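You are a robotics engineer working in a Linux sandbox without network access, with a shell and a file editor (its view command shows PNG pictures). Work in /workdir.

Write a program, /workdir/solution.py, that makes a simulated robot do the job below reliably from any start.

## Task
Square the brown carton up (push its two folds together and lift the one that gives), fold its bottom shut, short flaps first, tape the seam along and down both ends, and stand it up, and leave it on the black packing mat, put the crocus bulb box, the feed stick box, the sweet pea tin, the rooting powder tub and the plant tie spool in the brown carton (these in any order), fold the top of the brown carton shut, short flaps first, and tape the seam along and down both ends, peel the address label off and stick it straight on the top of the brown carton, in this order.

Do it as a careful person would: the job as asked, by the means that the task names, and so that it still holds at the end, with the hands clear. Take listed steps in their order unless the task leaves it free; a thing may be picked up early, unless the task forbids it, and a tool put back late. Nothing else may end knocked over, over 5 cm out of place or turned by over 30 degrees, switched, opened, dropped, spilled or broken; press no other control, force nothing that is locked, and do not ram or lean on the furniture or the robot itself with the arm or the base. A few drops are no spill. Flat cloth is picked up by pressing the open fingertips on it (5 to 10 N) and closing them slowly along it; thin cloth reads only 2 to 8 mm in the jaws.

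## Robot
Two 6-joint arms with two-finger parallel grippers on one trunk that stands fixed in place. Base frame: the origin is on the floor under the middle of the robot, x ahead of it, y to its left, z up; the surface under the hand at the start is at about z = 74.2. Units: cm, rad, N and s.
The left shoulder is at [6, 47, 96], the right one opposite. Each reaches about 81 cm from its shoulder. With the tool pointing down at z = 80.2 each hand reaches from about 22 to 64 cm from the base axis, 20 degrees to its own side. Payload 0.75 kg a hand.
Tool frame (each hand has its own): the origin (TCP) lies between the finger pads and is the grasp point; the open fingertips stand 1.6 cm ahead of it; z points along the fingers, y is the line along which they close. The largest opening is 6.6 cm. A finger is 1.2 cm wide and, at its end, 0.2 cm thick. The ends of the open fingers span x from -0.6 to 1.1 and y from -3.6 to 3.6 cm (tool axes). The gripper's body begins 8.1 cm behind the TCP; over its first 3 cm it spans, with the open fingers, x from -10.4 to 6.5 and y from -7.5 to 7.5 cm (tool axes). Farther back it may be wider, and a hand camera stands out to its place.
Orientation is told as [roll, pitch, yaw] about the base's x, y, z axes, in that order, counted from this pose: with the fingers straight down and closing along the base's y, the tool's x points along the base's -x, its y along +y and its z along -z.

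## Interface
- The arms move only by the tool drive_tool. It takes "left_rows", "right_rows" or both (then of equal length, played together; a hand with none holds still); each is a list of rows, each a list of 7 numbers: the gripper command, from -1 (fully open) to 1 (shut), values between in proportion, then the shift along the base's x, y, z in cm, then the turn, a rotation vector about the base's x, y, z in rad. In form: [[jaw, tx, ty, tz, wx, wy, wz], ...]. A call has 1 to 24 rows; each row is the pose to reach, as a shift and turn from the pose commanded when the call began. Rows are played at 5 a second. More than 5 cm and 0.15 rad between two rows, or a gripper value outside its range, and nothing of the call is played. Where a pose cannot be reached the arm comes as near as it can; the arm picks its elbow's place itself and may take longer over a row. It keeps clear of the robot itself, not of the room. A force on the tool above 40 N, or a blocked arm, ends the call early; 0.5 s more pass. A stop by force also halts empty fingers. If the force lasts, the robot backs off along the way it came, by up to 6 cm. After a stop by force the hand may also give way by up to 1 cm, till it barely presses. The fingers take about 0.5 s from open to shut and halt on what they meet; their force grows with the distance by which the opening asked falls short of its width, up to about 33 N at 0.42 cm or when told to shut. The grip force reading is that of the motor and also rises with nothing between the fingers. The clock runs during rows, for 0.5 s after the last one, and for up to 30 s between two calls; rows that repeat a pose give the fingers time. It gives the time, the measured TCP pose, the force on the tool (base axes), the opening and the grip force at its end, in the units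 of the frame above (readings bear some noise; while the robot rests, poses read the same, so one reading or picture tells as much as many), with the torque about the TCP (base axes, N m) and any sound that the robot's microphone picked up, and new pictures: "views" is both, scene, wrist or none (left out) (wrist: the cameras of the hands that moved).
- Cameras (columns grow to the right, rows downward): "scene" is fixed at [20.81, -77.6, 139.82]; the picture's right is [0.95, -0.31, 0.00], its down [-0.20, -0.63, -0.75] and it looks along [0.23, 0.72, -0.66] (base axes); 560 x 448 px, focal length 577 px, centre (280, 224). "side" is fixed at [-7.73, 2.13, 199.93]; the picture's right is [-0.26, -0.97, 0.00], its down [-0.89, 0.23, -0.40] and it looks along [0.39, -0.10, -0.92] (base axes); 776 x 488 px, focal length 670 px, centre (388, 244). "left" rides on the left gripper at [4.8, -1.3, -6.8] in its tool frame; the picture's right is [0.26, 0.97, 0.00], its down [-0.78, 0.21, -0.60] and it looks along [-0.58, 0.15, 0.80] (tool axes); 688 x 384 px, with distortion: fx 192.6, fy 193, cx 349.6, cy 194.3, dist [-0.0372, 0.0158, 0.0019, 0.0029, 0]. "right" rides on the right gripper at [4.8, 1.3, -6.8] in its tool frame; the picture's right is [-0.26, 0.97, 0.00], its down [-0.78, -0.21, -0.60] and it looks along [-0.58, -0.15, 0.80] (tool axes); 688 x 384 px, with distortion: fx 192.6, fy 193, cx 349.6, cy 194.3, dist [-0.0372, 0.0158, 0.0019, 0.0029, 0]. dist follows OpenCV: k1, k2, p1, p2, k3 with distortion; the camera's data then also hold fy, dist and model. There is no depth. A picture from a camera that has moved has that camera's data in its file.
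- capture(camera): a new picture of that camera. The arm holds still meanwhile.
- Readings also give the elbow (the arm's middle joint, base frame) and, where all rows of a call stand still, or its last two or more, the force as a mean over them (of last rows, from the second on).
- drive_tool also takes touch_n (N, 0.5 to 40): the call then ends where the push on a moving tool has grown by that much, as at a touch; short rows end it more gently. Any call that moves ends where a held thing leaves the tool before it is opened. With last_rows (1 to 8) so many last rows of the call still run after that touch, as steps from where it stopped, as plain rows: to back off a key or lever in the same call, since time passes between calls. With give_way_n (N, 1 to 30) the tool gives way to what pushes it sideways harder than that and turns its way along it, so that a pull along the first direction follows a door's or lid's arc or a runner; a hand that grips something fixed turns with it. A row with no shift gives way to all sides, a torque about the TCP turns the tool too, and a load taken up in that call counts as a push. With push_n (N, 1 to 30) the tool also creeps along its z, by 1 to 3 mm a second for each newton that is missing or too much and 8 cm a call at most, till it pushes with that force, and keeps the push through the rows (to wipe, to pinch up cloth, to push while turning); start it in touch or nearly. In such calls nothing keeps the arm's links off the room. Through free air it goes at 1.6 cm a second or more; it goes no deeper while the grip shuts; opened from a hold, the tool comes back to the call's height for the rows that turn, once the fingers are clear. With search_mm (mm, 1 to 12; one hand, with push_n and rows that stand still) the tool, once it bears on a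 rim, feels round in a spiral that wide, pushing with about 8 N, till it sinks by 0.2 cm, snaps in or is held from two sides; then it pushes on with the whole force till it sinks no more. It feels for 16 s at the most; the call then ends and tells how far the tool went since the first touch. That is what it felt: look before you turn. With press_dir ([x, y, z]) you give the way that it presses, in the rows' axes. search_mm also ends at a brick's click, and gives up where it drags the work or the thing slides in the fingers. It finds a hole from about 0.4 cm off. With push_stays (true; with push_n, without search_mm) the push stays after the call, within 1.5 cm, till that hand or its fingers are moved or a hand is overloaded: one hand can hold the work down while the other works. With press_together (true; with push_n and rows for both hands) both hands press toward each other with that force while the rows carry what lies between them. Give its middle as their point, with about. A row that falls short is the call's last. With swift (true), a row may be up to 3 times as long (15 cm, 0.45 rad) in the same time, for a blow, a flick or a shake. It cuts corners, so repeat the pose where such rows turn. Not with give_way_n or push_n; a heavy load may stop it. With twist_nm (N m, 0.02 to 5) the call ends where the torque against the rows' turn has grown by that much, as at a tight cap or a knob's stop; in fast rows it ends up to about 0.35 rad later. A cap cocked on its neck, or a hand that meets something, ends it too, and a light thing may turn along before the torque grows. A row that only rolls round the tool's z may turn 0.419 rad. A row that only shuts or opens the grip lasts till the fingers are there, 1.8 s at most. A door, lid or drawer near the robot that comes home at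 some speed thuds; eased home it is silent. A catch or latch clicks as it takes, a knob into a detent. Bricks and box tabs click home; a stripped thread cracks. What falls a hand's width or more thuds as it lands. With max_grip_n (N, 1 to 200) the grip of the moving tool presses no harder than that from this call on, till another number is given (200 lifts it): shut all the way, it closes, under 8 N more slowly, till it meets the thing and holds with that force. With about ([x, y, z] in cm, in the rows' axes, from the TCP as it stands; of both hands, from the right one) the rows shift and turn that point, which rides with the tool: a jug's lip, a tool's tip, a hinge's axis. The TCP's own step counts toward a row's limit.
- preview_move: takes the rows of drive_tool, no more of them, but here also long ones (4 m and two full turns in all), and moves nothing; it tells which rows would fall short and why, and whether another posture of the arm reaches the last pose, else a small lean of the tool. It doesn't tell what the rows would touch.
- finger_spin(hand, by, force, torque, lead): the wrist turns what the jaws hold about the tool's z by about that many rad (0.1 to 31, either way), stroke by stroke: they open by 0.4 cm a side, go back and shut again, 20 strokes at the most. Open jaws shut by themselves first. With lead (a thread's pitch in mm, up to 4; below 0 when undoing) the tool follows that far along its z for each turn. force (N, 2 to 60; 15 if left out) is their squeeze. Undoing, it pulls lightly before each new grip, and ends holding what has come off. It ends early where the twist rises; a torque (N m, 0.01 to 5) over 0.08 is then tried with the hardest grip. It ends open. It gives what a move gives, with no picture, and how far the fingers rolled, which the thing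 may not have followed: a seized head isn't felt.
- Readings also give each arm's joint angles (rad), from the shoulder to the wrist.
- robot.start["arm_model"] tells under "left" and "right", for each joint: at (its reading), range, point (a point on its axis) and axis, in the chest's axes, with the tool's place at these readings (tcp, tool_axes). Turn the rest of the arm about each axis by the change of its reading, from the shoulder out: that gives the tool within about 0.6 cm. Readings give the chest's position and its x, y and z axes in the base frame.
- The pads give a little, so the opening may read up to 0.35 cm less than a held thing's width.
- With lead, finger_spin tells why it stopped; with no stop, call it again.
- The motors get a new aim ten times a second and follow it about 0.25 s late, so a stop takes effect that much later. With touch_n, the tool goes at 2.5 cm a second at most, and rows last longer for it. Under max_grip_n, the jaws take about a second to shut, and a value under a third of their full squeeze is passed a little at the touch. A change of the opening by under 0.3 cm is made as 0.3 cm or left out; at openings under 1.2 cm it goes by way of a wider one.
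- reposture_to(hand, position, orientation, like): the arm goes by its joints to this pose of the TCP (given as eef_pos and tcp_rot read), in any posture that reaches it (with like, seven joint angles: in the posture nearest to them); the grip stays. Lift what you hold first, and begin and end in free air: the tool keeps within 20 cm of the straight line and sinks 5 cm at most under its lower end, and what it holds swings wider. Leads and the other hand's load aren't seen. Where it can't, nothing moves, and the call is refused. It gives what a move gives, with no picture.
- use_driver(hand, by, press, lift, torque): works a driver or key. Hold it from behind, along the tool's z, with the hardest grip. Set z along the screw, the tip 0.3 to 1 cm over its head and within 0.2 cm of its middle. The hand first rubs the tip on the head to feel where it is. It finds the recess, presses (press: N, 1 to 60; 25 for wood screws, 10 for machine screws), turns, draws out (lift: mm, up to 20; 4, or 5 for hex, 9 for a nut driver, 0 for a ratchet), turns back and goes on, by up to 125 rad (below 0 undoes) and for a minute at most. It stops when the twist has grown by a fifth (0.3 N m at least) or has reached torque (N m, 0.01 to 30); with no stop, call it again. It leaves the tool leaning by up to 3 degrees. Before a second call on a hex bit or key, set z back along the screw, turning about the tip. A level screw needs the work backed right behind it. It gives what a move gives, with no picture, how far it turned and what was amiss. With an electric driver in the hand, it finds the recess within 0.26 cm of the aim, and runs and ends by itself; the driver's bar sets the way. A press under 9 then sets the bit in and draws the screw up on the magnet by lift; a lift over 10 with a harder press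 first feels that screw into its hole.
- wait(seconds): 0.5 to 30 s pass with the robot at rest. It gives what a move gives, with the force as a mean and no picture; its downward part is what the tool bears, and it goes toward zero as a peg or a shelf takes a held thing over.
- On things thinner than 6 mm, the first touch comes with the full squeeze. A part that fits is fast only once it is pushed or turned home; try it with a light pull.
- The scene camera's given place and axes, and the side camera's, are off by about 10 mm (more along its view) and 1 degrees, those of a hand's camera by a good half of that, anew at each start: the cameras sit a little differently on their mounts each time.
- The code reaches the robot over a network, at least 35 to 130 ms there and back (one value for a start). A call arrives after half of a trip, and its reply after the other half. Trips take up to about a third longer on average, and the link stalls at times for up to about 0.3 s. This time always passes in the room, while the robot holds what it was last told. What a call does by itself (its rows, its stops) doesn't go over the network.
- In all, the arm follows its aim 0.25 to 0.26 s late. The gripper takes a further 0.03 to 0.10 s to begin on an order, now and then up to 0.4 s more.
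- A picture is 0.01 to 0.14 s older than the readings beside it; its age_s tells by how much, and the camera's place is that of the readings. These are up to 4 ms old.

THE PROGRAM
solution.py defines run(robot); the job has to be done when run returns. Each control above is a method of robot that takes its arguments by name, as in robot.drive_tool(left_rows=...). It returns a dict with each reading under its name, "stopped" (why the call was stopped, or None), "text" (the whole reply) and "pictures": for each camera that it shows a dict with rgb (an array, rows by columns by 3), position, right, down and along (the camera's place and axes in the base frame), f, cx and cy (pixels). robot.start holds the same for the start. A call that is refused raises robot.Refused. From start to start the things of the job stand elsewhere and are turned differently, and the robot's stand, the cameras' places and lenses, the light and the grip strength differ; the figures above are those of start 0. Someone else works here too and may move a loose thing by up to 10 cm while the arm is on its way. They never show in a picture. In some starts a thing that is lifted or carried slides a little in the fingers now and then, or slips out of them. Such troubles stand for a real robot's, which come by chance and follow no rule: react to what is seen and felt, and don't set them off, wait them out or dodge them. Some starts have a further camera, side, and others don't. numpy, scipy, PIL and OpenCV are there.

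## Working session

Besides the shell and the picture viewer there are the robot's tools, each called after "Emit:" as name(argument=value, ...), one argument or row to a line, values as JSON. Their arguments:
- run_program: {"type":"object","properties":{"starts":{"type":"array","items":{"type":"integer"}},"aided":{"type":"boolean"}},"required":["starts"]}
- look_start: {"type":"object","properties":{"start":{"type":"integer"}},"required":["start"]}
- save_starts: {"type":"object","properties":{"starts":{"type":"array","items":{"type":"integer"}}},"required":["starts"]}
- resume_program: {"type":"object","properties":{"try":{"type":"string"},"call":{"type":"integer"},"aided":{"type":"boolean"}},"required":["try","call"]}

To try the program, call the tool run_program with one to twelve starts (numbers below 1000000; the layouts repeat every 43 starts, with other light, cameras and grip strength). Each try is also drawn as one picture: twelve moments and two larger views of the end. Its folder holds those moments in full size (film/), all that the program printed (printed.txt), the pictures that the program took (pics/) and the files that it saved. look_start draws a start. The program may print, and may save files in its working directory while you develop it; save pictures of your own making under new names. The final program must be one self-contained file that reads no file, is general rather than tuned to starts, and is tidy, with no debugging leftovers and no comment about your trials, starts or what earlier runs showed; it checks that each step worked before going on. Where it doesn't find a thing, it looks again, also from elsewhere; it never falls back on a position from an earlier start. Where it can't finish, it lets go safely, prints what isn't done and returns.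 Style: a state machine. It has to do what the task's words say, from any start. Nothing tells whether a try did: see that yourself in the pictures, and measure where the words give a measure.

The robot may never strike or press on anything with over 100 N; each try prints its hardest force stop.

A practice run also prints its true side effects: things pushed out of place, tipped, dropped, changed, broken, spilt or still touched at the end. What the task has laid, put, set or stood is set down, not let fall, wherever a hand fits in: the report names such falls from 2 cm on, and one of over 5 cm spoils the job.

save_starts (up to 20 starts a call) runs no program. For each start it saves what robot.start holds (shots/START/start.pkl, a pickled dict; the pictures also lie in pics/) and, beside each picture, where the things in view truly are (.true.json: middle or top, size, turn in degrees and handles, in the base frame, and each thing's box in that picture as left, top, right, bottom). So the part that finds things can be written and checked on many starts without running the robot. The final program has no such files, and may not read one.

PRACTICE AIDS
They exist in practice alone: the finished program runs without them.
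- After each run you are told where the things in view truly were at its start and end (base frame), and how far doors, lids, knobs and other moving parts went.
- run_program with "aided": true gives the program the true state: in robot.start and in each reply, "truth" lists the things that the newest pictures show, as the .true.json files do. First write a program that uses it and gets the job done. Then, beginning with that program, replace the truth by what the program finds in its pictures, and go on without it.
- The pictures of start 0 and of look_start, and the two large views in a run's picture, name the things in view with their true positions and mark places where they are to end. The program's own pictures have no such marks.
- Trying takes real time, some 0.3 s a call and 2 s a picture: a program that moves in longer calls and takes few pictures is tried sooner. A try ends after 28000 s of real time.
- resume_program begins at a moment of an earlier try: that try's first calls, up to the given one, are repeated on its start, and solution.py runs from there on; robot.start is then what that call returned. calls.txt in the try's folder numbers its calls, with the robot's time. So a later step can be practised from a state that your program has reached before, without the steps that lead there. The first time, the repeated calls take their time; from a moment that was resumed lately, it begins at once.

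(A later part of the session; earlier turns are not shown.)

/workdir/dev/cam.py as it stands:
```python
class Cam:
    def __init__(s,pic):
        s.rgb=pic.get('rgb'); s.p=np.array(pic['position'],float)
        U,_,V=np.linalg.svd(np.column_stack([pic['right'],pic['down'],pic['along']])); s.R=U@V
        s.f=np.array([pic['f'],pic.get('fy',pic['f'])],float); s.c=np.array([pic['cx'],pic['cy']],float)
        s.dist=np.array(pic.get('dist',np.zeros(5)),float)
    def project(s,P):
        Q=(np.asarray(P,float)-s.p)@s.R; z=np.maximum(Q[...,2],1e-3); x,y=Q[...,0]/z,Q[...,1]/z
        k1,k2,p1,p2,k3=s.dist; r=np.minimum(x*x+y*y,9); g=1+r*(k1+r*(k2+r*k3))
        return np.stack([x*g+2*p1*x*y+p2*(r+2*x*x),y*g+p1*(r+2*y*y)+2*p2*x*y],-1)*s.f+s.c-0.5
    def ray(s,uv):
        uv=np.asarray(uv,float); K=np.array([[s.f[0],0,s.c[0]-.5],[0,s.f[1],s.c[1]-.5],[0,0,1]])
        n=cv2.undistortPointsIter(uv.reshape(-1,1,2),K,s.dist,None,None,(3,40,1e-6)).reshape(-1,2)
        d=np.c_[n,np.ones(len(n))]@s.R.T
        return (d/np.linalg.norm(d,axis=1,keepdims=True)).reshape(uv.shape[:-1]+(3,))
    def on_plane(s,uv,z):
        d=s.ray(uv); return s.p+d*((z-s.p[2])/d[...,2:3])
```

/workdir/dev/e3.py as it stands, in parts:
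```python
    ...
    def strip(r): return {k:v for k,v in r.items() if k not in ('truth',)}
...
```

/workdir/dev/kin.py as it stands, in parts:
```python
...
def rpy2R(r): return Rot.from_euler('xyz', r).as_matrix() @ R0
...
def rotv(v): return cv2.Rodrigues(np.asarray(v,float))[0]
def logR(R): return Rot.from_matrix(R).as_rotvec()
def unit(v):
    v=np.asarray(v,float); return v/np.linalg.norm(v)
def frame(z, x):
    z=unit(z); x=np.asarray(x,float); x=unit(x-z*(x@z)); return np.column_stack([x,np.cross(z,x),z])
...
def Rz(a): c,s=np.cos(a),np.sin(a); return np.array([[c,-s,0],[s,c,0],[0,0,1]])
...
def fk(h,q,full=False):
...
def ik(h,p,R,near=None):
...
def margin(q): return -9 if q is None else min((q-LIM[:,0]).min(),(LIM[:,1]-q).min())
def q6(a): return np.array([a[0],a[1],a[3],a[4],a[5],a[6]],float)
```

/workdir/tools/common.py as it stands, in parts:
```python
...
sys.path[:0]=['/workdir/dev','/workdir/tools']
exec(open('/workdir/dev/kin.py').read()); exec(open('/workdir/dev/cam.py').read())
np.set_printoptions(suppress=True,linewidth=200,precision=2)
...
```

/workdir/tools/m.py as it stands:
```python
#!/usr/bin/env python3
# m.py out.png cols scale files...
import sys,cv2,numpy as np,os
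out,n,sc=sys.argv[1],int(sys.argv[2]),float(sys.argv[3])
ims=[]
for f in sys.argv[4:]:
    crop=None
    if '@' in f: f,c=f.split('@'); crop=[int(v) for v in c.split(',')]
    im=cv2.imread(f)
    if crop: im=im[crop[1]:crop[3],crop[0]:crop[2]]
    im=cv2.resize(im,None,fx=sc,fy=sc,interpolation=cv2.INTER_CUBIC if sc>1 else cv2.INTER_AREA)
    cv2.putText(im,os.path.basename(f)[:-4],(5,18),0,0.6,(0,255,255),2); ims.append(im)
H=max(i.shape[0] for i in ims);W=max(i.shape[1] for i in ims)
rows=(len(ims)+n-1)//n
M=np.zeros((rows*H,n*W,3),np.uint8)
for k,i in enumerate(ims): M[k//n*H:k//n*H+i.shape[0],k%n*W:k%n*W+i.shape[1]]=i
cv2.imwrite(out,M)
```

```bash
cd /workdir; cat > dev/bot2.py <<'EOF'
np.set_printoptions(suppress=True,linewidth=200,precision=2)
HANDS=('left','right')
X,Y,Z=np.eye(3)
O=np.zeros(3)
def V(*a): return np.array(a,float)
def rad(d): return np.radians(d)
def norm(v): return float(np.linalg.norm(v))
TIP=V(0,0,1.6)
BAND=V(0.0054,0.0098,0.0074,0.0017,0.0017,0.005)
def jaw_for(w): return float(np.clip(1-2*w/6.6,-1,1))
class Unreachable(Exception): pass
class Arm:
    def __init__(s,h,r):
        s.h=h; s.read(r); s.aim=(s.p,s.R); s.goal=(s.p,s.R); s.gq=s.q.copy(); s.bias=np.zeros(6); s.side=np.zeros(6)
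        s.jaw=1.0 if s.grip>3 else jaw_for(s.width)
    def read(s,r):
        h=s.h; s.p=np.array(r[h+'_eef_pos'],float); s.R=rpy2R(r[h+'_tcp_rot']); s.q=q6(r[h+'_joint angles'])
        q=ik(h,s.p,s.R,s.q)
        if q is not None and np.abs(q-s.q).max()<0.05: s.q=q
        s.F=np.array(r[h+'_contact_force'],float); s.T=np.array(r[h+'_ft_torque'],float); s.width=r[h+'_gripper_width']; s.grip=r[h+'_gripper_force']
    def at(s,off=TIP): return s.p+s.R@off
    def want(s,off=TIP): return s.goal[0]+s.goal[1]@off
    def plan(s,path):
        q0,side,out=s.gq,s.side,[]
        for j,p,R in path:
            q=ik(s.h,p,R,q0)
            if margin(q)<0: raise Unreachable('%s %s %s'%(s.h,p,q))
            side=np.clip(side+(q-q0)/0.0015,-1,1); q0=q
            out.append((j,fk(s.h,q-s.bias+BAND*side),(p,R),q,side))
        return out
    def line(s,wps,step=3.0,rstep=0.1,jaw=None,off=O):
        p0,Ra=s.goal; p0=p0+Ra@off; out=[]; j=s.jaw if jaw is None else jaw
        for p,R in wps:
            p=p0 if p is None else np.array(p,float); R=Ra if R is None else R
            w=logR(R@Ra.T); a=norm(w); n=max(1,int(np.ceil(max((norm(p-p0)+a*norm(off))/step,a/rstep))))
            for k in range(1,n+1):
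                Rk=rotv(w*k/n)@Ra; out.append((j,p0+(p-p0)*k/n-Rk@off,Rk))
            p0,Ra=p,R
        return out
    def here(s):
        s.goal=(s.p,s.R)
class Bot:
    def __init__(s, robot):
        s.r=robot; s.last=robot.start; s.truth=robot.start.get('truth',[]); s.n=0; s.pics=dict(robot.start.get('pictures',{}))
        s.arm={h:Arm(h,robot.start) for h in HANDS}; s.L,s.R=s.arm['left'],s.arm['right']
    def take(s,r):
        s.n+=1; s.last=r; s.truth=r.get('truth',s.truth); s.pics.update(r.get('pictures',{}))
        if 'left_eef_pos' in r:
            for a in s.arm.values(): a.read(r)
    def play(s,paths,free=True,**kw):
        n=max(len(v) for v in paths.values())
        plans={a:a.plan(v+v[-1:]*(n-len(v))) for a,v in paths.items()}
        for k in range(0,n,24):
            rows={a.h+'_rows':[[float(j),*map(float,p-a.aim[0]),*map(float,logR(R@a.aim[1].T))] for j,(p,R),*_ in v[k:k+24]] for a,v in plans.items()}
            opts=dict(kw)
            if k+24<n: opts.pop('views',None)
            s.take(s.r.drive_tool(**rows,**opts)); why=s.last['stopped']
            extra={k:v for k,v in s.last.items() if not k.startswith(('left_','right_','chest','right joints allow','left joints allow')) and not k.startswith('stop') and k not in('text','clock','truth','pictures','stopped')}
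            if extra: print('  ++',s.n,str(extra)[:300])
            if why:
                'as much as was asked' in why or print('  STOP',s.n,why[:150])
                for a,v in plans.items():
                    v=v[k:k+24]; a.jaw=v[-1][0]
                    if "row's line" in why:
                        i=int(why.split('row')[1].split()[0].strip(':,'))-1; i=min(i,len(v)-1)
                        p0,Ra=v[i-1][1] if i else a.aim; p1,R1=v[i][1]; d=p1-p0
                        t=(a.p-p0)@d/max(d@d,1e-9) if d@d>1e-4 else 1
                        a.aim=(p0+d*t,rotv(logR(R1@Ra.T)*np.clip(t,0,1))@Ra); a.side=np.zeros(6)
                    else: a.aim=(a.p,a.R); a.side=np.zeros(6)
                    a.gq=ik(a.h,*a.aim,a.q)+a.bias; a.goal=fk(a.h,a.gq)
                return False
            for a,v in plans.items(): a.jaw,a.aim,a.goal,a.gq,a.side=v[k:k+24][-1]
        for a in plans:
            if free is True or (free and a in free):
                a.bias=a.bias+a.q-a.gq; a.gq=a.q.copy()
        return True
    def settle(s,arms,off=TIP,tol=0.12,n=3,**kw):
        for i in range(n):
            todo=[a for a in arms if norm(a.at(off)-a.want(off))>tol]
            if not todo: break
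            s.play({a:[(a.jaw,*a.goal)] for a in todo},**kw)
    def go(s,a,p=None,R=None,jaw=None,step=3.0,rstep=0.1,hold=0,fix=0,say=False,off=TIP,tol=0.12,**kw):
        path=a.line([(p,R)],step,rstep,jaw,off); path+=path[-1:]*hold
        ok=s.play({a:path},**kw)
        if ok and fix: s.settle([a],off,tol,fix)
        if say: print('#%d'%s.n,a.h,'at',a.at(off),'err',a.at(off)-a.want(off),np.round(np.degrees(logR(a.R@a.goal[1].T))),'F',a.F,'w',a.width)
        return ok
    def rel(s,a,d,**kw): return s.go(a,a.want(kw.get('off',TIP))+np.array(d,float),**kw)
    def both(s,dl,dr,step=1.0,**kw):
        return s.play({a:a.line([(a.goal[0]+np.array(d,float),None)],step) for a,d in ((s.L,dl),(s.R,dr))},**kw)
    def snap(s,*cams):
        for c in cams: s.take(s.r.capture(camera=c))
    def T(s,name):
        for t in s.truth:
            if t['name']==name: return t
    def show(s,tag='',names=('brown carton',)):
        o=[]
        for t in s.truth:
            n=t['name']
            if n in names: o.append('_%s %s y%d t%d'%(n.split()[-1],t['centre'],t['yaw'],t['tilt']))
            elif 'now' in t: o.append('%s:%d'%(''.join(w[0] for w in n.split()[2:]),t['now']))
        print('#%d'%s.n,tag,' '.join(sorted(o)))
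    def wall(s):
        for n,f in (('left',1),('right',1),('back',-1)):
            t=s.T('brown carton %s wall'%n)
            if t: return t['now'] if f>0 else round(180-t['now'],1)
EOF
sed -i 's/bot1/bot2/' mk
cat > dev/e9.py <<'EOF'
def run(robot):
    b=Bot(robot); L,R=b.L,b.R
    RR=frame([0,np.sin(rad(14)),-np.cos(rad(14))],[-1,0,0])
    RL=frame([0,-np.sin(rad(18)),-np.cos(rad(18))],[0,-1,0])
    b.go(R,V(38,-24,84),RR,say=1); b.go(L,V(38,12,84),RL,say=1)
    rng=np.random.default_rng(0)
    for sc,st in ((0.3,1),(1.5,1),(4,3),(4,1.5)):
        E=[];E2=[]
        for i in range(8):
            b.play({a:a.line([(c+rng.normal(0,sc,3)*V(1,1,.5),None)],st,off=TIP) for a,c in ((L,V(38,15,84)),(R,V(38,-24,84)))})
            E+=[a.at()-a.want() for a in (L,R)]
            b.settle([L,R],tol=0,n=1)
            E2+=[a.at()-a.want() for a in (L,R)]
        print(sc,st,np.sqrt(np.mean(np.square(E),0)),np.abs(E).max(0),'|',np.sqrt(np.mean(np.square(E2),0)),np.abs(E2).max(0))
    b.go(R,V(26,-22,77),RR,fix=2,say=1)
    for t in (2,3,4,6):
        b.go(R,V(38,-27.5,76.5),RR,off=V(0,-3.3,1.6),fix=1)
        b.rel(R,-3*Z,touch_n=t,step=0.4,free=False,say=1,off=V(0,-3.3,1.6))
    b.go(R,V(38,-27.5,74.8),RR,off=V(0,-3.3,1.6),fix=2,tol=0.05,say=1)
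    for i in range(10):
        b.rel(R,-0.15*Z,free=False,off=V(0,-3.3,1.6)); print(R.want(V(0,-3.3,1.6))[2].round(2),R.at(V(0,-3.3,1.6)),R.F)
EOF
./mk dev/e9.py
```

```text
(no output)
```

Emit:
run_program(
  starts=[21],
  aided=true,
)

```text
start 21: the program ran to its end; ended at 111 s after 93 calls; force stops 0; side effects: none; picture: runs/022_start21/film.png
truly, at the start (base frame, cm): brown carton middle [38.5, 0.5, 74.4], turned -90.0 degrees; black packing mat top [38.5, -7.0, 74.2], turned 90.0 degrees; crocus bulb box middle [33.4, 27.2, 76.0], turned -89.0 degrees; brown carton inside top [34.0, 0.5, 82.0], turned -90.0 degrees; feed stick box middle [42.5, 24.8, 75.2], turned -70.0 degrees; sweet pea tin middle [54.4, 19.2, 75.1], turned -37.0 degrees; rooting powder tub middle [56.6, 27.4, 76.0], turned -85.0 degrees; plant tie spool middle [56.5, 3.4, 76.0], turned 29.0 degrees; address label middle [61.5, -17.0, 81.5], turned -90.0 degrees; hanging planter middle [57.0, 41.0, 121.1], turned 90.0 degrees; brown carton front bottom flap middle [29.6, 0.5, 74.4], turned to 0.0 degrees (shut 90.0, open 0.0); brown carton back bottom flap middle [29.6, -14.5, 75.3], turned to 0.0 degrees (shut 90.0, open 0.0); brown carton left wall middle [38.5, 4.0, 75.0], turned to 2.0 degrees (shut 90.0, open 0.0); brown carton left bottom flap middle [30.0, 4.0, 75.0], turned to 0.0 degrees (shut 90.0, open 0.0); brown carton back wall middle [38.5, -14.5, 75.3], turned to 178.0 degrees (shut 90.0, open 0.0); brown carton left top flap middle [47.0, 4.0, 75.0], turned to 0.0 degrees (shut 90.0, open 0.0)
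truly, at the end (base frame, cm): brown carton middle [38.5, 0.5, 74.4], turned -90.0 degrees; black packing mat top [38.5, -7.0, 74.2], turned 90.0 degrees; crocus bulb box middle [33.4, 27.2, 76.0], turned -89.0 degrees; brown carton inside top [34.0, 0.5, 82.0], turned -90.0 degrees; feed stick box middle [42.5, 24.8, 75.2], turned -70.0 degrees; sweet pea tin middle [54.4, 19.2, 75.1], turned -37.0 degrees; rooting powder tub middle [56.6, 27.4, 76.0], turned -85.0 degrees; plant tie spool middle [56.5, 3.4, 76.0], turned 29.0 degrees; address label middle [61.5, -17.0, 81.5], turned -90.0 degrees; brown carton back wall middle [38.5, -14.5, 75.3], turned to 178.0 degrees (shut 90.0, open 0.0); red tape gun middle [42.9, -35.8, 76.9], turned 5.0 degrees; brown carton back bottom flap middle [29.6, -14.5, 75.3], turned to 0.0 degrees (shut 90.0, open 0.0); brown carton back top flap middle [47.4, -14.5, 75.3], turned to 0.0 degrees (shut 90.0, open 0.0); brown carton left wall middle [38.5, 4.0, 75.0], turned to 2.0 degrees (shut 90.0, open 0.0); brown carton left bottom flap middle [30.0, 4.0, 75.0], turned to 0.0 degrees (shut 90.0, open 0.0); brown carton left top flap middle [47.0, 4.0, 75.0], turned to 0.0 degrees (shut 90.0, open 0.0)
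truly, parts that move: brown carton front bottom flap turns from 90 (shut) to 0 (open) degrees: 0 at the start, 0 to 0 on the way, 0 at the end; brown carton back bottom flap turns from 90 (shut) to 0 (open) degrees: 0 at the start, 0 to 0 on the way, 0 at the end; brown carton left wall turns from 90 (shut) to 0 (open) degrees: 2 at the start, 2 to 2 on the way, 2 at the end; brown carton left bottom flap turns from 90 (shut) to 0 (open) degrees: 0 at the start, 0 to 0 on the way, 0 at the end; brown carton back wall turns from 90 (shut) to 0 (open) degrees: 178 at the start, 178 to 178 on the way, 178 at the end; brown carton left top flap turns from 90 (shut) to 0 (open) degrees: 0 at the start, 0 to 0 on the way, 0 at the end; brown carton back top flap turns from 90 (shut) to 0 (open) degrees: 0 at the start, 0 to 0 on the way, 0 at the end; brown carton front top flap turns from 90 (shut) to 0 (open) degrees: 0 at the start, 0 to 0 on the way, 0 at the end
#1 right at [ 37.63 -24.19  84.29] err [-0.37 -0.19  0.29] [ 0.  0. -0.] F [0.6 1.8 2. ] w 6.59
#2 left at [37.71 12.38 83.74] err [-0.29  0.38 -0.26] [ 2.  0. -0.] F [1.9 0.1 2.5] w 6.59
0.3 1 [0.13 0.08 0.1 ] [0.3  0.18 0.23] | [0.1  0.06 0.08] [0.23 0.1  0.23]
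1.5 1 [0.15 0.07 0.12] [0.27 0.17 0.21] | [0.1  0.06 0.06] [0.25 0.14 0.11]
4 3 [0.19 0.1  0.36] [0.45 0.19 0.86] | [0.1  0.08 0.11] [0.15 0.14 0.21]
4 1.5 [0.14 0.1  0.22] [0.28 0.21 0.42] | [0.04 0.07 0.08] [0.07 0.14 0.25]
#68 right at [ 25.94 -21.99  76.95] err [-0.06  0.01 -0.05] [ 0. -0.  0.] F [-3.9 -2.8  2.1] w 6.59
#71 right at [ 38.07 -27.38  76.35] err [ 0.21 -0.03  0.13] [ 0. -0. -0.] F [ 0.4  0.1 -0.4] w 6.59
#74 right at [ 37.58 -27.63  75.74] err [-0.43  0.06 -0.11] [0. 0. 0.] F [-2.1 -0.4 -3.2] w 6.59
#77 right at [ 37.99 -27.58  74.23] err [ 0.49  0.41 -0.55] [ 0. -1. -0.] F [-0.4 -0.7  2. ] w 6.57
#80 right at [ 37.77 -27.58  74.26] err [0.2  0.38 0.07] [ 1. -0. -0.] F [-0.3 -0.8  1.7] w 6.57
#83 right at [ 37.92 -27.48  74.82] err [-0.08  0.02  0.02] [-0. -0.  0.] F [ 3.3  2.9 -1.5] w 6.59
74.65 [ 37.89 -27.51  74.69] [-5.  -1.9  2.9]
74.5 [ 37.92 -27.5   74.61] [-5.2 -2.1  2.6]
74.35 [ 37.98 -27.48  74.43] [-4.6 -1.3  2.7]
74.2 [ 38.01 -27.48  74.29] [-5.  -2.2  3.3]
74.05 [ 38.03 -27.47  74.25] [-6.8 -3.5  8.9]
73.9 [ 38.05 -27.48  74.24] [-8.2 -3.8 12.2]
73.75 [ 38.04 -27.48  74.24] [-9.7 -4.6 13.9]
73.6 [ 38.05 -27.48  74.23] [-11.2  -6.9  20. ]
73.45 [ 38.06 -27.49  74.24] [-10.2  -6.4  22.5]
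73.3 [ 38.07 -27.48  74.23] [-11.   -8.3  27. ]
```

```bash
cd /workdir; cat >> dev/bot2.py <<'EOF'
    def feel(s,a,d,most,off=TIP,step=0.3,lag=0.25):
        d=unit(d)
        for i in range(int(most/step+0.5)):
            s.rel(a,d*step,off=off,free=False)
            if (a.want(off)-a.at(off))@d>lag: return True
        return False
EOF
cat > dev/e6.py <<'EOF'
def run(robot):
    b=Bot(robot); L,R=b.L,b.R
    b.snap('side')
    EL,ER=V(0.6,0,1.6),V(0,-3.3,1.6)
    z0=None
    for zA,zC in [(0.37,0.87),(0.37,0.65),(0.37,1.05),(0.37,0.4),(0.55,0.87),(0.37,0.87)]:
        t=b.T('brown carton'); a=rad(t['yaw']+90); Rc=Rz(a); c=V(*t['centre'][:2],74.2)
        u=Rc@Y
        RL=Rc@frame([0,-np.sin(rad(18)),-np.cos(rad(18))],[0,-1,0])
        RR=Rc@frame([0,np.sin(rad(14)),-np.cos(rad(14))],[-1,0,0])
        tipL=c+u*11.6; tipR=c-u*27.0
        b.play({L:L.line([(tipL+4*Z,RL)],jaw=-0.6,off=EL),R:R.line([(tipR+4*Z,RR)],jaw=-1,off=ER)})
        b.play({L:L.line([(tipL+1.2*Z,RL)],1,off=EL),R:R.line([(tipR+1.0*Z,RR)],1,off=ER)}); b.settle([L,R])
        if z0 is None:
            b.feel(L,-Z,2,EL); b.feel(R,-Z,2,ER); z0=L.at(EL)[2]-0.37,R.at(ER)[2]-0.05
            print('z0',np.array(z0))
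        zl,zr=z0[0]+zA+0.02,z0[1]+zC
        b.go(L,V(*tipL[:2],zl),off=EL,fix=2,tol=0.08)
        b.go(R,V(*tipR[:2],zr),off=ER,fix=2,tol=0.08)
        while (L.at(EL)-R.at(ER))@u>37.5:
            b.rel(R,0.4*u,off=ER,step=0.2)
        hs=L.at(EL)[2]-z0[0],R.at(ER)[2]-z0[1]
        b.both(-0.3*u,0.7*u,0.2,free=False)
        print((zA,zC),np.array(hs),V(L.at(EL)[2]-z0[0],R.at(ER)[2]-z0[1]),'gap',round((L.at(EL)-R.at(ER))@u,2),L.F,R.F)
        b.rel(R,2.5*Z+0.1*u,step=0.5,free=False)
        o=[]
        for i in range(12):
            ok=b.both(-0.12*u,0.12*u+0.05*Z,0.3,free=False)
            o.append((b.T('brown carton')['tilt'],b.wall(),round(L.F[1]),round(R.F[1])))
            if not ok or b.wall()>4 or norm(L.F)>35 or norm(R.F)>35: break
        print(o[-3:],round((L.at(EL)-R.at(ER))@u,2),round((L.want(EL)-R.want(ER))@u,2))
        L.here(); R.here()
        b.rel(R,-Z*1.5-u*0.5,step=1,free=False); b.both(u*3,-u*3,1); b.both(Z*5,Z*5,2)
        print('released',b.wall())
        if b.wall()>2.1:
            t=b.T('brown carton'); c=V(*t['centre'][:2],74.2)
            b.go(R,c-5*u+8*Z,off=ER); b.go(R,c-5*u+0.9*Z,off=ER,free=False,step=1); w=b.wall(); b.rel(R,6*Z); print('flattened',w,b.wall())
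    b.snap('scene')
EOF
./mk dev/e6.py
```

```text
(no output)
```

Emit:
run_program(
  starts=[21],
  aided=true,
)

```text
start 21: the program ran to its end; ended at 185 s after 186 calls; force stops 0; side effects: none; picture: runs/023_start21/film.png
truly, at the start (base frame, cm): brown carton middle [38.5, 0.5, 74.4], turned -90.0 degrees; black packing mat top [38.5, -7.0, 74.2], turned 90.0 degrees; crocus bulb box middle [33.4, 27.2, 76.0], turned -89.0 degrees; brown carton inside top [34.0, 0.5, 82.0], turned -90.0 degrees; feed stick box middle [42.5, 24.8, 75.2], turned -70.0 degrees; sweet pea tin middle [54.4, 19.2, 75.1], turned -37.0 degrees; rooting powder tub middle [56.6, 27.4, 76.0], turned -85.0 degrees; plant tie spool middle [56.5, 3.4, 76.0], turned 29.0 degrees; address label middle [61.5, -17.0, 81.5], turned -90.0 degrees; hanging planter middle [57.0, 41.0, 121.1], turned 90.0 degrees; brown carton front bottom flap middle [29.6, 0.5, 74.4], turned to 0.0 degrees (shut 90.0, open 0.0); brown carton back bottom flap middle [29.6, -14.5, 75.3], turned to 0.0 degrees (shut 90.0, open 0.0); brown carton left wall middle [38.5, 4.0, 75.0], turned to 2.0 degrees (shut 90.0, open 0.0); brown carton left bottom flap middle [30.0, 4.0, 75.0], turned to 0.0 degrees (shut 90.0, open 0.0); brown carton back wall middle [38.5, -14.5, 75.3], turned to 178.0 degrees (shut 90.0, open 0.0); brown carton left top flap middle [47.0, 4.0, 75.0], turned to 0.0 degrees (shut 90.0, open 0.0)
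truly, at the end (base frame, cm): brown carton middle [42.3, -0.4, 74.4], turned -93.0 degrees; black packing mat top [38.5, -7.0, 74.2], turned 90.0 degrees; crocus bulb box middle [33.4, 27.2, 76.0], turned -89.0 degrees; brown carton inside top [37.9, -0.2, 82.0], turned -93.0 degrees; feed stick box middle [42.5, 24.8, 75.2], turned -70.0 degrees; sweet pea tin middle [54.4, 19.2, 75.1], turned -37.0 degrees; rooting powder tub middle [56.6, 27.4, 76.0], turned -85.0 degrees; plant tie spool middle [57.4, 3.3, 76.0], turned 28.0 degrees; address label middle [61.5, -17.0, 81.5], turned -90.0 degrees; red tape gun middle [42.9, -35.8, 76.9], turned 5.0 degrees; brown carton left wall middle [42.5, 3.1, 75.0], turned to 2.0 degrees (shut 90.0, open 0.0); brown carton back wall middle [41.6, -15.4, 75.3], turned to 178.0 degrees (shut 90.0, open 0.0); brown carton left bottom flap middle [34.0, 3.5, 75.0], turned to 0.0 degrees (shut 90.0, open 0.0); brown carton back top flap middle [50.4, -15.9, 75.3], turned to 0.2 degrees (shut 90.0, open 0.0); brown carton left top flap middle [51.0, 2.6, 75.0], turned to 0.0 degrees (shut 90.0, open 0.0); brown carton back bottom flap middle [32.7, -15.0, 75.3], turned to 0.2 degrees (shut 90.0, open 0.0)
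truly, parts that move: brown carton front bottom flap turns from 90 (shut) to 0 (open) degrees: 0 at the start, 0 to 0 on the way, -0 at the end; brown carton back bottom flap turns from 90 (shut) to 0 (open) degrees: 0 at the start, 0 to 0.2 on the way, 0.2 at the end; brown carton left wall turns from 90 (shut) to 0 (open) degrees: 2 at the start, 2 to 8.4 on the way, 2 at the end; brown carton left bottom flap turns from 90 (shut) to 0 (open) degrees: 0 at the start, 0 to 0 on the way, 0 at the end; brown carton back wall turns from 90 (shut) to 0 (open) degrees: 178 at the start, 171.6 to 178 on the way, 178 at the end; brown carton left top flap turns from 90 (shut) to 0 (open) degrees: 0 at the start, 0 to 0 on the way, 0 at the end; brown carton back top flap turns from 90 (shut) to 0 (open) degrees: 0 at the start, 0 to 0.2 on the way, 0.2 at the end
z0 [74.27 74.21]
(0.37, 0.87) [0.4  0.96] [0.4  0.67] gap 37.2 [-4.9  7.3  5.3] [-4.7 -6.9  1.3]
[(4, 2.0, 19, -14), (4, 2.3, 20, -15), (2, 6.5, 22, -16)] 36.96 33.42
released 2.0
(0.37, 0.65) [0.4  0.67] [0.43 0.66] gap 37.19 [-0.5  3.6  2.8] [-6.1 -8.8  3.8]
[(4, 2.0, 16, -14), (4, 2.0, 18, -14), (4, 2.0, 19, -16)] 37.05 33.42
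released 2.0
(0.37, 1.05) [0.42 1.06] [0.42 1.04] gap 37.19 [-8.   9.5  6.8] [-7.3 -9.5  4.1]
[(4, 2.0, 19, -14), (4, 2.0, 20, -15), (4, 2.0, 20, -17)] 36.94 33.42
released 2.0
(0.37, 0.4) [0.41 0.4 ] [0.38 0.28] gap 37.15 [-7.3  8.   6.6] [-6.5 -6.8  1.9]
[(4, 2.0, 18, -14), (4, 2.0, 19, -16), (4, 2.0, 21, -16)] 36.96 33.42
released 2.0
(0.55, 0.87) [0.42 0.78] [0.43 0.8 ] gap 37.16 [-6.4  7.3  3. ] [-6.1 -7.7  2. ]
[(4, 2.0, 18, -14), (4, 2.0, 18, -14), (4, 2.2, 18, -16)] 36.97 33.42
released 2.0
(0.37, 0.87) [0.38 0.8 ] [0.4  0.85] gap 37.16 [-7.4  7.7  5.9] [ -6.9 -10.4   3.6]
[(4, 2.1, 18, -15), (4, 2.5, 18, -15), (2, 8.4, 17, -15)] 36.87 33.5
released 2.0
```

```bash
cd /workdir; cat > dev/sq.py <<'EOF'
EL,ER=V(0.6,0,1.6),V(0,-3.3,1.6)
def lean(Rc,sign,deg,x): return Rc@frame([0,sign*np.sin(rad(deg)),-np.cos(rad(deg))],x)
def pop(b):
    L,R=b.L,b.R
    b.snap('side')
    t=b.T('brown carton'); a=rad(t['yaw']+90); Rc=Rz(a); c=V(*t['centre'][:2],74.2)
    u=Rc@Y; v=Rc@X
    RL=lean(Rc,-1,18,-Y); RR=lean(Rc,1,14,-X)
    tipL=c+u*11.6; tipR=c-u*27.0
    b.play({L:L.line([(tipL+4*Z,RL)],jaw=-0.6,off=EL),R:R.line([(tipR+4*Z,RR)],jaw=-1,off=ER)})
    b.play({L:L.line([(tipL+1.2*Z,RL)],1,off=EL),R:R.line([(tipR+1.0*Z,RR)],1,off=ER)}); b.settle([L,R])
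    b.feel(L,-Z,2,EL); b.feel(R,-Z,2,ER); z0=L.at(EL)[2]-0.37,R.at(ER)[2]-0.05
    b.go(L,V(*tipL[:2],z0[0]+0.39),off=EL,fix=2,tol=0.08)
    b.go(R,V(*tipR[:2],z0[1]+0.87),off=ER,fix=2,tol=0.08)
    gap=lambda:(L.at(EL)-R.at(ER))@u
    while gap()>37.5: b.rel(R,0.4*u,off=ER,step=0.2)
    A=L.at(EL); C=R.at(ER)
    def squeeze(d,lift):
        eL=A-L.at(EL); eR=C+lift*Z-R.at(ER)
        eL=eL-u*(eL@u); eR=eR-u*(eR@u); eL[2]=0
        return b.both(-d*1.3*u+0.6*eL,d*0.7*u+0.6*eR,0.5,free=False)
    b.both(-0.3*u,0.7*u,0.2,free=False)
    b.rel(R,2.5*Z+0.1*u,step=0.5,free=False)
    for i in range(20):
        ok=squeeze(0.2,2.5)
        print(b.wall(),round(gap(),2),L.F,R.F)
        if not ok or b.wall()>4 or norm(L.F)>35 or norm(R.F)>35: break
    return Rc,A,z0
def run(robot):
    b=Bot(robot); L,R=b.L,b.R
    Rc,A,z0=pop(b); u=Rc@Y
    A=L.at(EL); B=A-22*u; B[2]=z0[1]+0.35
    def arc(t): return B+15*(-u*np.cos(rad(t))+Z*np.sin(rad(t)))
    def say(t): print(t,b.wall(),b.T('brown carton')['centre'],b.T('brown carton')['tilt'],R.at(ER)-arc(t),L.F,R.F)
    b.play({L:L.line([(A-0.6*u,None)],0.4,off=EL),R:R.line([(arc(25)+0.4*u,None)],0.6,off=ER)},free=False); say(25)
    b.play({L:L.line([(A-0.2*u,None)],0.4,off=EL),R:R.line([(arc(t)+0.2*u,None) for t in range(30,51,5)],2,off=ER)},free=False); say(50)
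    b.snap('scene')
    b.go(L,A+3*Z-2.0*u,lean(Rc,-1,42,-Y),off=EL,free=False,step=1.5); say(50)
    ts=range(55,91,5)
    b.play({L:[L.line([(A+3*Z-u*(3/np.tan(rad(t))-0.5),None)],9,off=EL)[0] for t in ts],R:R.line([(arc(t)+0.1*u,None) for t in ts],2,off=ER)},free=False); say(90)
    b.snap('scene','right')
    for t in (80,70,60,50):
        b.go(R,arc(t)-0.3*u,off=ER,free=False,step=1); say(t)
    b.snap('scene')
EOF
./mk dev/sq.py
```

```text
(no output)
```

Emit:
run_program(
  starts=[21],
  aided=true,
)

```text
start 21: the program ran to its end; ended at 48 s after 46 calls; force stops 0; side effects: sw carton left is still touched; picture: runs/024_start21/film.png
truly, at the start (base frame, cm): brown carton middle [38.5, 0.5, 74.4], turned -90.0 degrees; black packing mat top [38.5, -7.0, 74.2], turned 90.0 degrees; crocus bulb box middle [33.4, 27.2, 76.0], turned -89.0 degrees; brown carton inside top [34.0, 0.5, 82.0], turned -90.0 degrees; feed stick box middle [42.5, 24.8, 75.2], turned -70.0 degrees; sweet pea tin middle [54.4, 19.2, 75.1], turned -37.0 degrees; rooting powder tub middle [56.6, 27.4, 76.0], turned -85.0 degrees; plant tie spool middle [56.5, 3.4, 76.0], turned 29.0 degrees; address label middle [61.5, -17.0, 81.5], turned -90.0 degrees; hanging planter middle [57.0, 41.0, 121.1], turned 90.0 degrees; brown carton front bottom flap middle [29.6, 0.5, 74.4], turned to 0.0 degrees (shut 90.0, open 0.0); brown carton back bottom flap middle [29.6, -14.5, 75.3], turned to 0.0 degrees (shut 90.0, open 0.0); brown carton left wall middle [38.5, 4.0, 75.0], turned to 2.0 degrees (shut 90.0, open 0.0); brown carton left bottom flap middle [30.0, 4.0, 75.0], turned to 0.0 degrees (shut 90.0, open 0.0); brown carton back wall middle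 [38.5, -14.5, 75.3], turned to 178.0 degrees (shut 90.0, open 0.0); brown carton left top flap middle [47.0, 4.0, 75.0], turned to 0.0 degrees (shut 90.0, open 0.0)
truly, at the end (base frame, cm): brown carton middle [39.0, 1.4, 76.0], turned -92.0 degrees; black packing mat top [38.5, -7.0, 74.2], turned 90.0 degrees; crocus bulb box middle [33.4, 27.2, 76.0], turned -89.0 degrees; brown carton inside top [34.5, 0.4, 83.6], turned -92.0 degrees; feed stick box middle [42.5, 24.8, 75.2], turned -70.0 degrees; sweet pea tin middle [54.4, 19.2, 75.1], turned -37.0 degrees; rooting powder tub middle [56.6, 27.4, 76.0], turned -85.0 degrees; plant tie spool middle [56.5, 3.4, 76.0], turned 29.0 degrees; address label middle [61.5, -17.0, 81.5], turned -90.0 degrees; brown carton back wall middle [38.6, -12.1, 83.1], turned to 144.8 degrees (shut 90.0, open 0.0); brown carton left wall middle [39.2, 5.6, 81.3], turned to 35.2 degrees (shut 90.0, open 0.0); brown carton right wall middle [38.5, -16.3, 77.8], turned to 35.2 degrees (shut 90.0, open 0.0); brown carton back top flap middle [47.5, -12.3, 83.1], turned to 0.0 degrees (shut 90.0, open 0.0); brown carton back bottom flap middle [29.7, -11.8, 83.1], turned to 0.0 degrees (shut 90.0, open 0.0); brown carton left bottom flap middle [30.7, 5.9, 81.3], turned to 0.0 degrees (shut 90.0, open 0.0); brown carton left top flap middle [47.6, 5.3, 81.3], turned to 0.0 degrees (shut 90.0, open 0.0)
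truly, parts that move: brown carton front bottom flap turns from 90 (shut) to 0 (open) degrees: 0 at the start, 0 to 0 on the way, 0 at the end; brown carton back bottom flap turns from 90 (shut) to 0 (open) degrees: 0 at the start, 0 to 0 on the way, 0 at the end; brown carton left wall turns from 90 (shut) to 0 (open) degrees: 2 at the start, 2 to 96.6 on the way, 35.2 at the end; brown carton left bottom flap turns from 90 (shut) to 0 (open) degrees: 0 at the start, 0 to 0 on the way, 0 at the end; brown carton back wall turns from 90 (shut) to 0 (open) degrees: 178 at the start, 83.4 to 178 on the way, 144.8 at the end; brown carton left top flap turns from 90 (shut) to 0 (open) degrees: 0 at the start, 0 to 0 on the way, 0 at the end; brown carton back top flap turns from 90 (shut) to 0 (open) degrees: 0 at the start, 0 to 0 on the way, 0 at the end; brown carton right wall turns from 90 (shut) to 0 (open) degrees: 44.3 at the start, 35.2 to 96.6 on the way, 35.2 at the end
2.0 37.01 [-6.8  9.7  6.3] [-0.7 -4.3 -5. ]
2.0 37.0 [-7.3 11.2  6.5] [-0.9 -6.6 -2.9]
2.0 37.02 [-8.6 12.7  8.5] [ 1.9 -5.3 -1.6]
2.0 37.01 [-8.9 14.1 10.2] [ 5.  -4.5 -4.6]
2.0 36.99 [-8.4 16.5 11.3] [-1.1 -9.7 -4.5]
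2.0 36.98 [-7.4 17.2 11.7] [ -5.5 -12.5   1. ]
2.0 36.98 [-9.8 20.7 12. ] [ -6.1 -13.6   1.7]
2.0 36.96 [-9.7 21.6 14.9] [ -6.3 -15.1   0.5]
9.6 36.87 [-5. 18. 10.] [ -6.1 -15.9   2.1]
25 14.2 [38.9, 0.7, 75.1] 4 [ 0.41 -0.88 -0.29] [-7.4  8.7  7.1] [-1.8 -7.2 -3.1]
50 44.0 [39.2, 1.3, 74.7] 2 [ 0.52 -0.48 -0.18] [ 3.7 -0.6  0.4] [-2.5 -6.6 -1.4]
50 55.4 [39.6, 0.4, 75.5] 6 [ 0.48 -0.56 -0.12] [ 0.9  8.5 -0.2] [-3.1 -8.8  2.7]
90 96.3 [39.2, 1.3, 76.0] 9 [ 0.47 -0.17 -0.02] [ 5.4 -4.4 -6.3] [-6.  -9.3  1.1]
80 85.4 [39.2, 1.3, 76.0] 9 [ 0.41 -0.35 -0.21] [ 5.7 -2.7 -5.2] [6.6 5.8 0.7]
70 75.4 [39.1, 1.3, 76.0] 8 [ 0.3  -0.22 -0.24] [ 4.4 -2.8 -5.4] [ 6.7  6.2 -1.9]
60 64.6 [39.0, 1.3, 76.1] 8 [ 0.26 -0.22 -0.15] [ 3.8 -2.2 -4.7] [ 6.7  6.  -1.4]
50 36.0 [39.0, 1.4, 76.0] 8 [ 0.2  -0.11 -0.02] [ 4.3 -3.  -5.2] [ 6.8  5.6 -1.3]
```

```bash
cd /workdir; P=runs/024_start21/pics; python tools/m.py tmp/a.png 2 1.2 $(ls $P/*scene.png | sed -n 2,4p) $(ls $P/*right.png | tail -1); tail -16 runs/024_start21/calls.txt | tr '\n' ';'
```

```text
31 31.7 s drive_tool;32 32.5 s drive_tool;33 33.4 s drive_tool;34 34.2 s drive_tool;35 36.3 s drive_tool;36 37.9 s drive_tool;37 38.1 s capture;38 39.7 s drive_tool;39 42.0 s drive_tool;40 42.1 s capture;41 42.2 s capture;42 43.8 s drive_tool;43 45.1 s drive_tool;44 46.3 s drive_tool;45 47.5 s drive_tool;46 47.7 s capture;
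```

View /workdir/tmp/a.png

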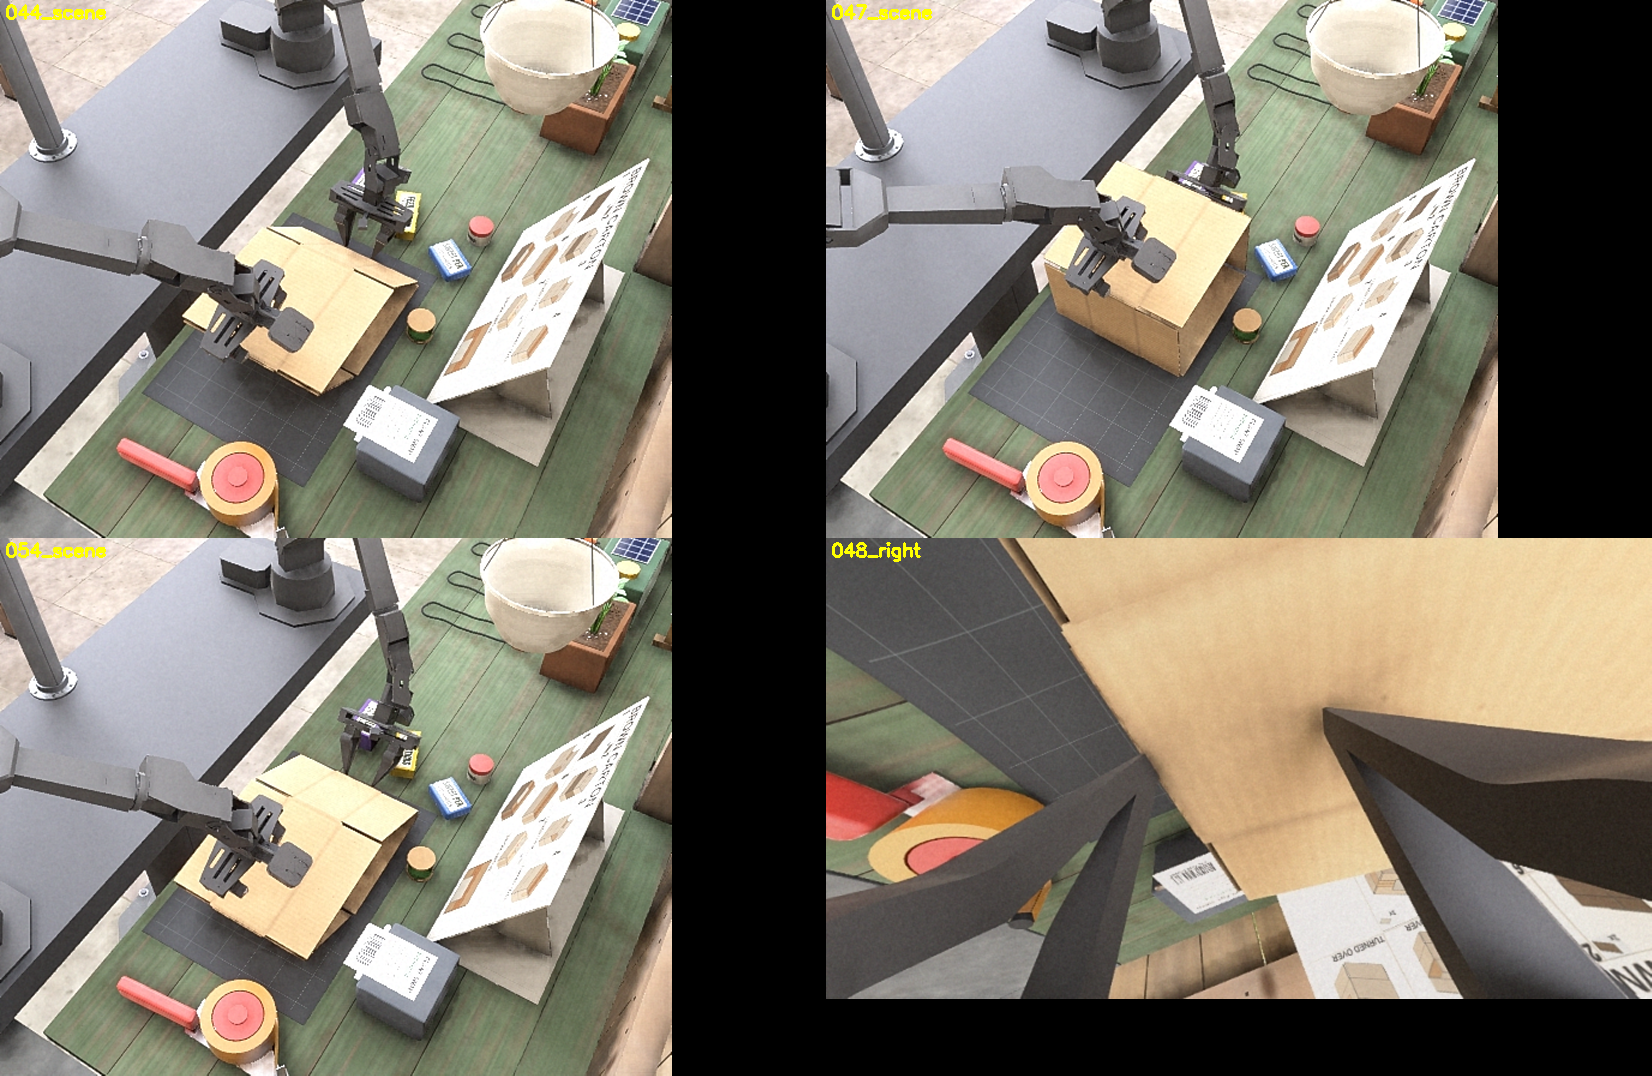

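```bash
cd /workdir; head -3 runs/020_start21/calls.txt; tail -3 runs/020_start21/calls.txt; ls runs/020_start21 runs/020_start21/pics | head -30
cat > mk <<'EOF'
#!/usr/bin/env python3
# mk [-r RUN CALL] files...   builds solution.py; with -r the arm state after that call is put in
import sys,pickle,base64,os,py_compile,glob
os.chdir('/workdir'); a=sys.argv[1:]; res='None'
if a[0]=='-r':
    run=glob.glob('runs/%s*'%a[1])[0]; S=pickle.load(open(run+'/states.pkl','rb')); n=int(a[2]); a=a[3:]
    res=repr(base64.b64encode(S[n]).decode())
src=''.join(open(f).read() for f in ['dev/kin.py','dev/cam.py','dev/bot2.py']+a)
src+='\nRESUME=%s\n'%res+open('dev/wrap.py').read()
open('solution.py','w').write(src); py_compile.compile('solution.py',doraise=True)
EOF
cat > dev/wrap.py <<'EOF'
import pickle,base64,traceback
def run(robot):
    b=Bot(robot); b.mem={}; b.states={}
    if RESUME:
        n,arms,b.mem=pickle.loads(base64.b64decode(RESUME)); b.n=n
        for h in arms: b.arm[h].__dict__.update(arms[h])
    try: main(b)
    except Exception: print(traceback.format_exc()[-900:])
    b.keep(); pickle.dump(b.states,open('states.pkl','wb'))
EOF
python - <<'EOF'
s=open('/workdir/dev/bot2.py').read()
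s=s.replace("    def take(s,r):\n        s.n+=1;","    def keep(s): s.states[s.n]=pickle.dumps((s.n,{h:dict(a.__dict__) for h,a in s.arm.items()},s.mem))\n    def take(s,r):\n        s.n+=1;")
s=s.replace("            s.take(s.r.drive_tool(","            s.keep(); s.take(s.r.drive_tool(")
s=s.replace("for c in cams: s.take(","for c in cams: s.keep(); s.take(")
open('/workdir/dev/bot2.py','w').write(s)
s=open('/workdir/dev/sq.py').read()
s=s[:s.index('def run(robot)')].replace("        print(b.wall(),round(gap(),2),L.F,R.F)\n","")
open('/workdir/dev/sq.py','w').write(s)
EOF
cat > dev/e10.py <<'EOF'
def main(b):
    L,R=b.L,b.R
    Rc,A,z0=pop(b); u=Rc@Y
    A=L.at(EL); B=A-22*u; B[2]=z0[1]+0.35
    def arc(t,r=15): return B+r*(-u*np.cos(rad(t))+Z*np.sin(rad(t)))
    def say(t): print(b.n,t,b.wall(),b.T('brown carton')['centre'],b.T('brown carton')['tilt'],R.at(ER)-arc(t),L.F,R.F)
    b.play({L:L.line([(A-0.8*u-0.2*Z,None)],0.4,off=EL),R:R.line([(arc(25)+0.8*u,None)],0.6,off=ER)},free=False); say(25)
    b.play({L:L.line([(A-0.2*u,None)],0.4,off=EL),R:R.line([(arc(t)+0.3*u,None) for t in range(30,71,5)],2,off=ER)},free=False); say(70)
    b.play({L:L.line([(A+5*u,None),(A+9*u+8*Z,None),(A+16*u+16*Z,None)],2,off=EL),R:R.line([(arc(t,14.6),None) for t in range(72,91,2)],2,off=ER)},free=False); say(90)
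    b.mem.update(B=B,u=u)
    b.snap('scene')
    for t in (100,110,120,130,140):
        b.go(R,arc(t,14.8),off=ER,free=False,step=1); say(t)
    b.snap('scene')
    for t in (130,120,110,100,90,80,70,60):
        b.go(R,arc(t,15.1),off=ER,free=False,step=1); say(t)
    b.snap('scene')
EOF
./mk dev/sq.py dev/e10.py
```

```text
1 0.1 s capture
2 3.6 s drive_tool
3 6.7 s drive_tool
80 87.7 s drive_tool
81 87.8 s capture
82 88.0 s capture
runs/020_start21:
calls.txt
film
film.png
pics
printed.txt
solution.py

runs/020_start21/pics:
085_side.json
085_side.png
086_scene.json
086_scene.png
091_scene.json
091_scene.png
092_right.json
092_right.png
096_scene.json
096_scene.png
097_right.json
097_right.png
```

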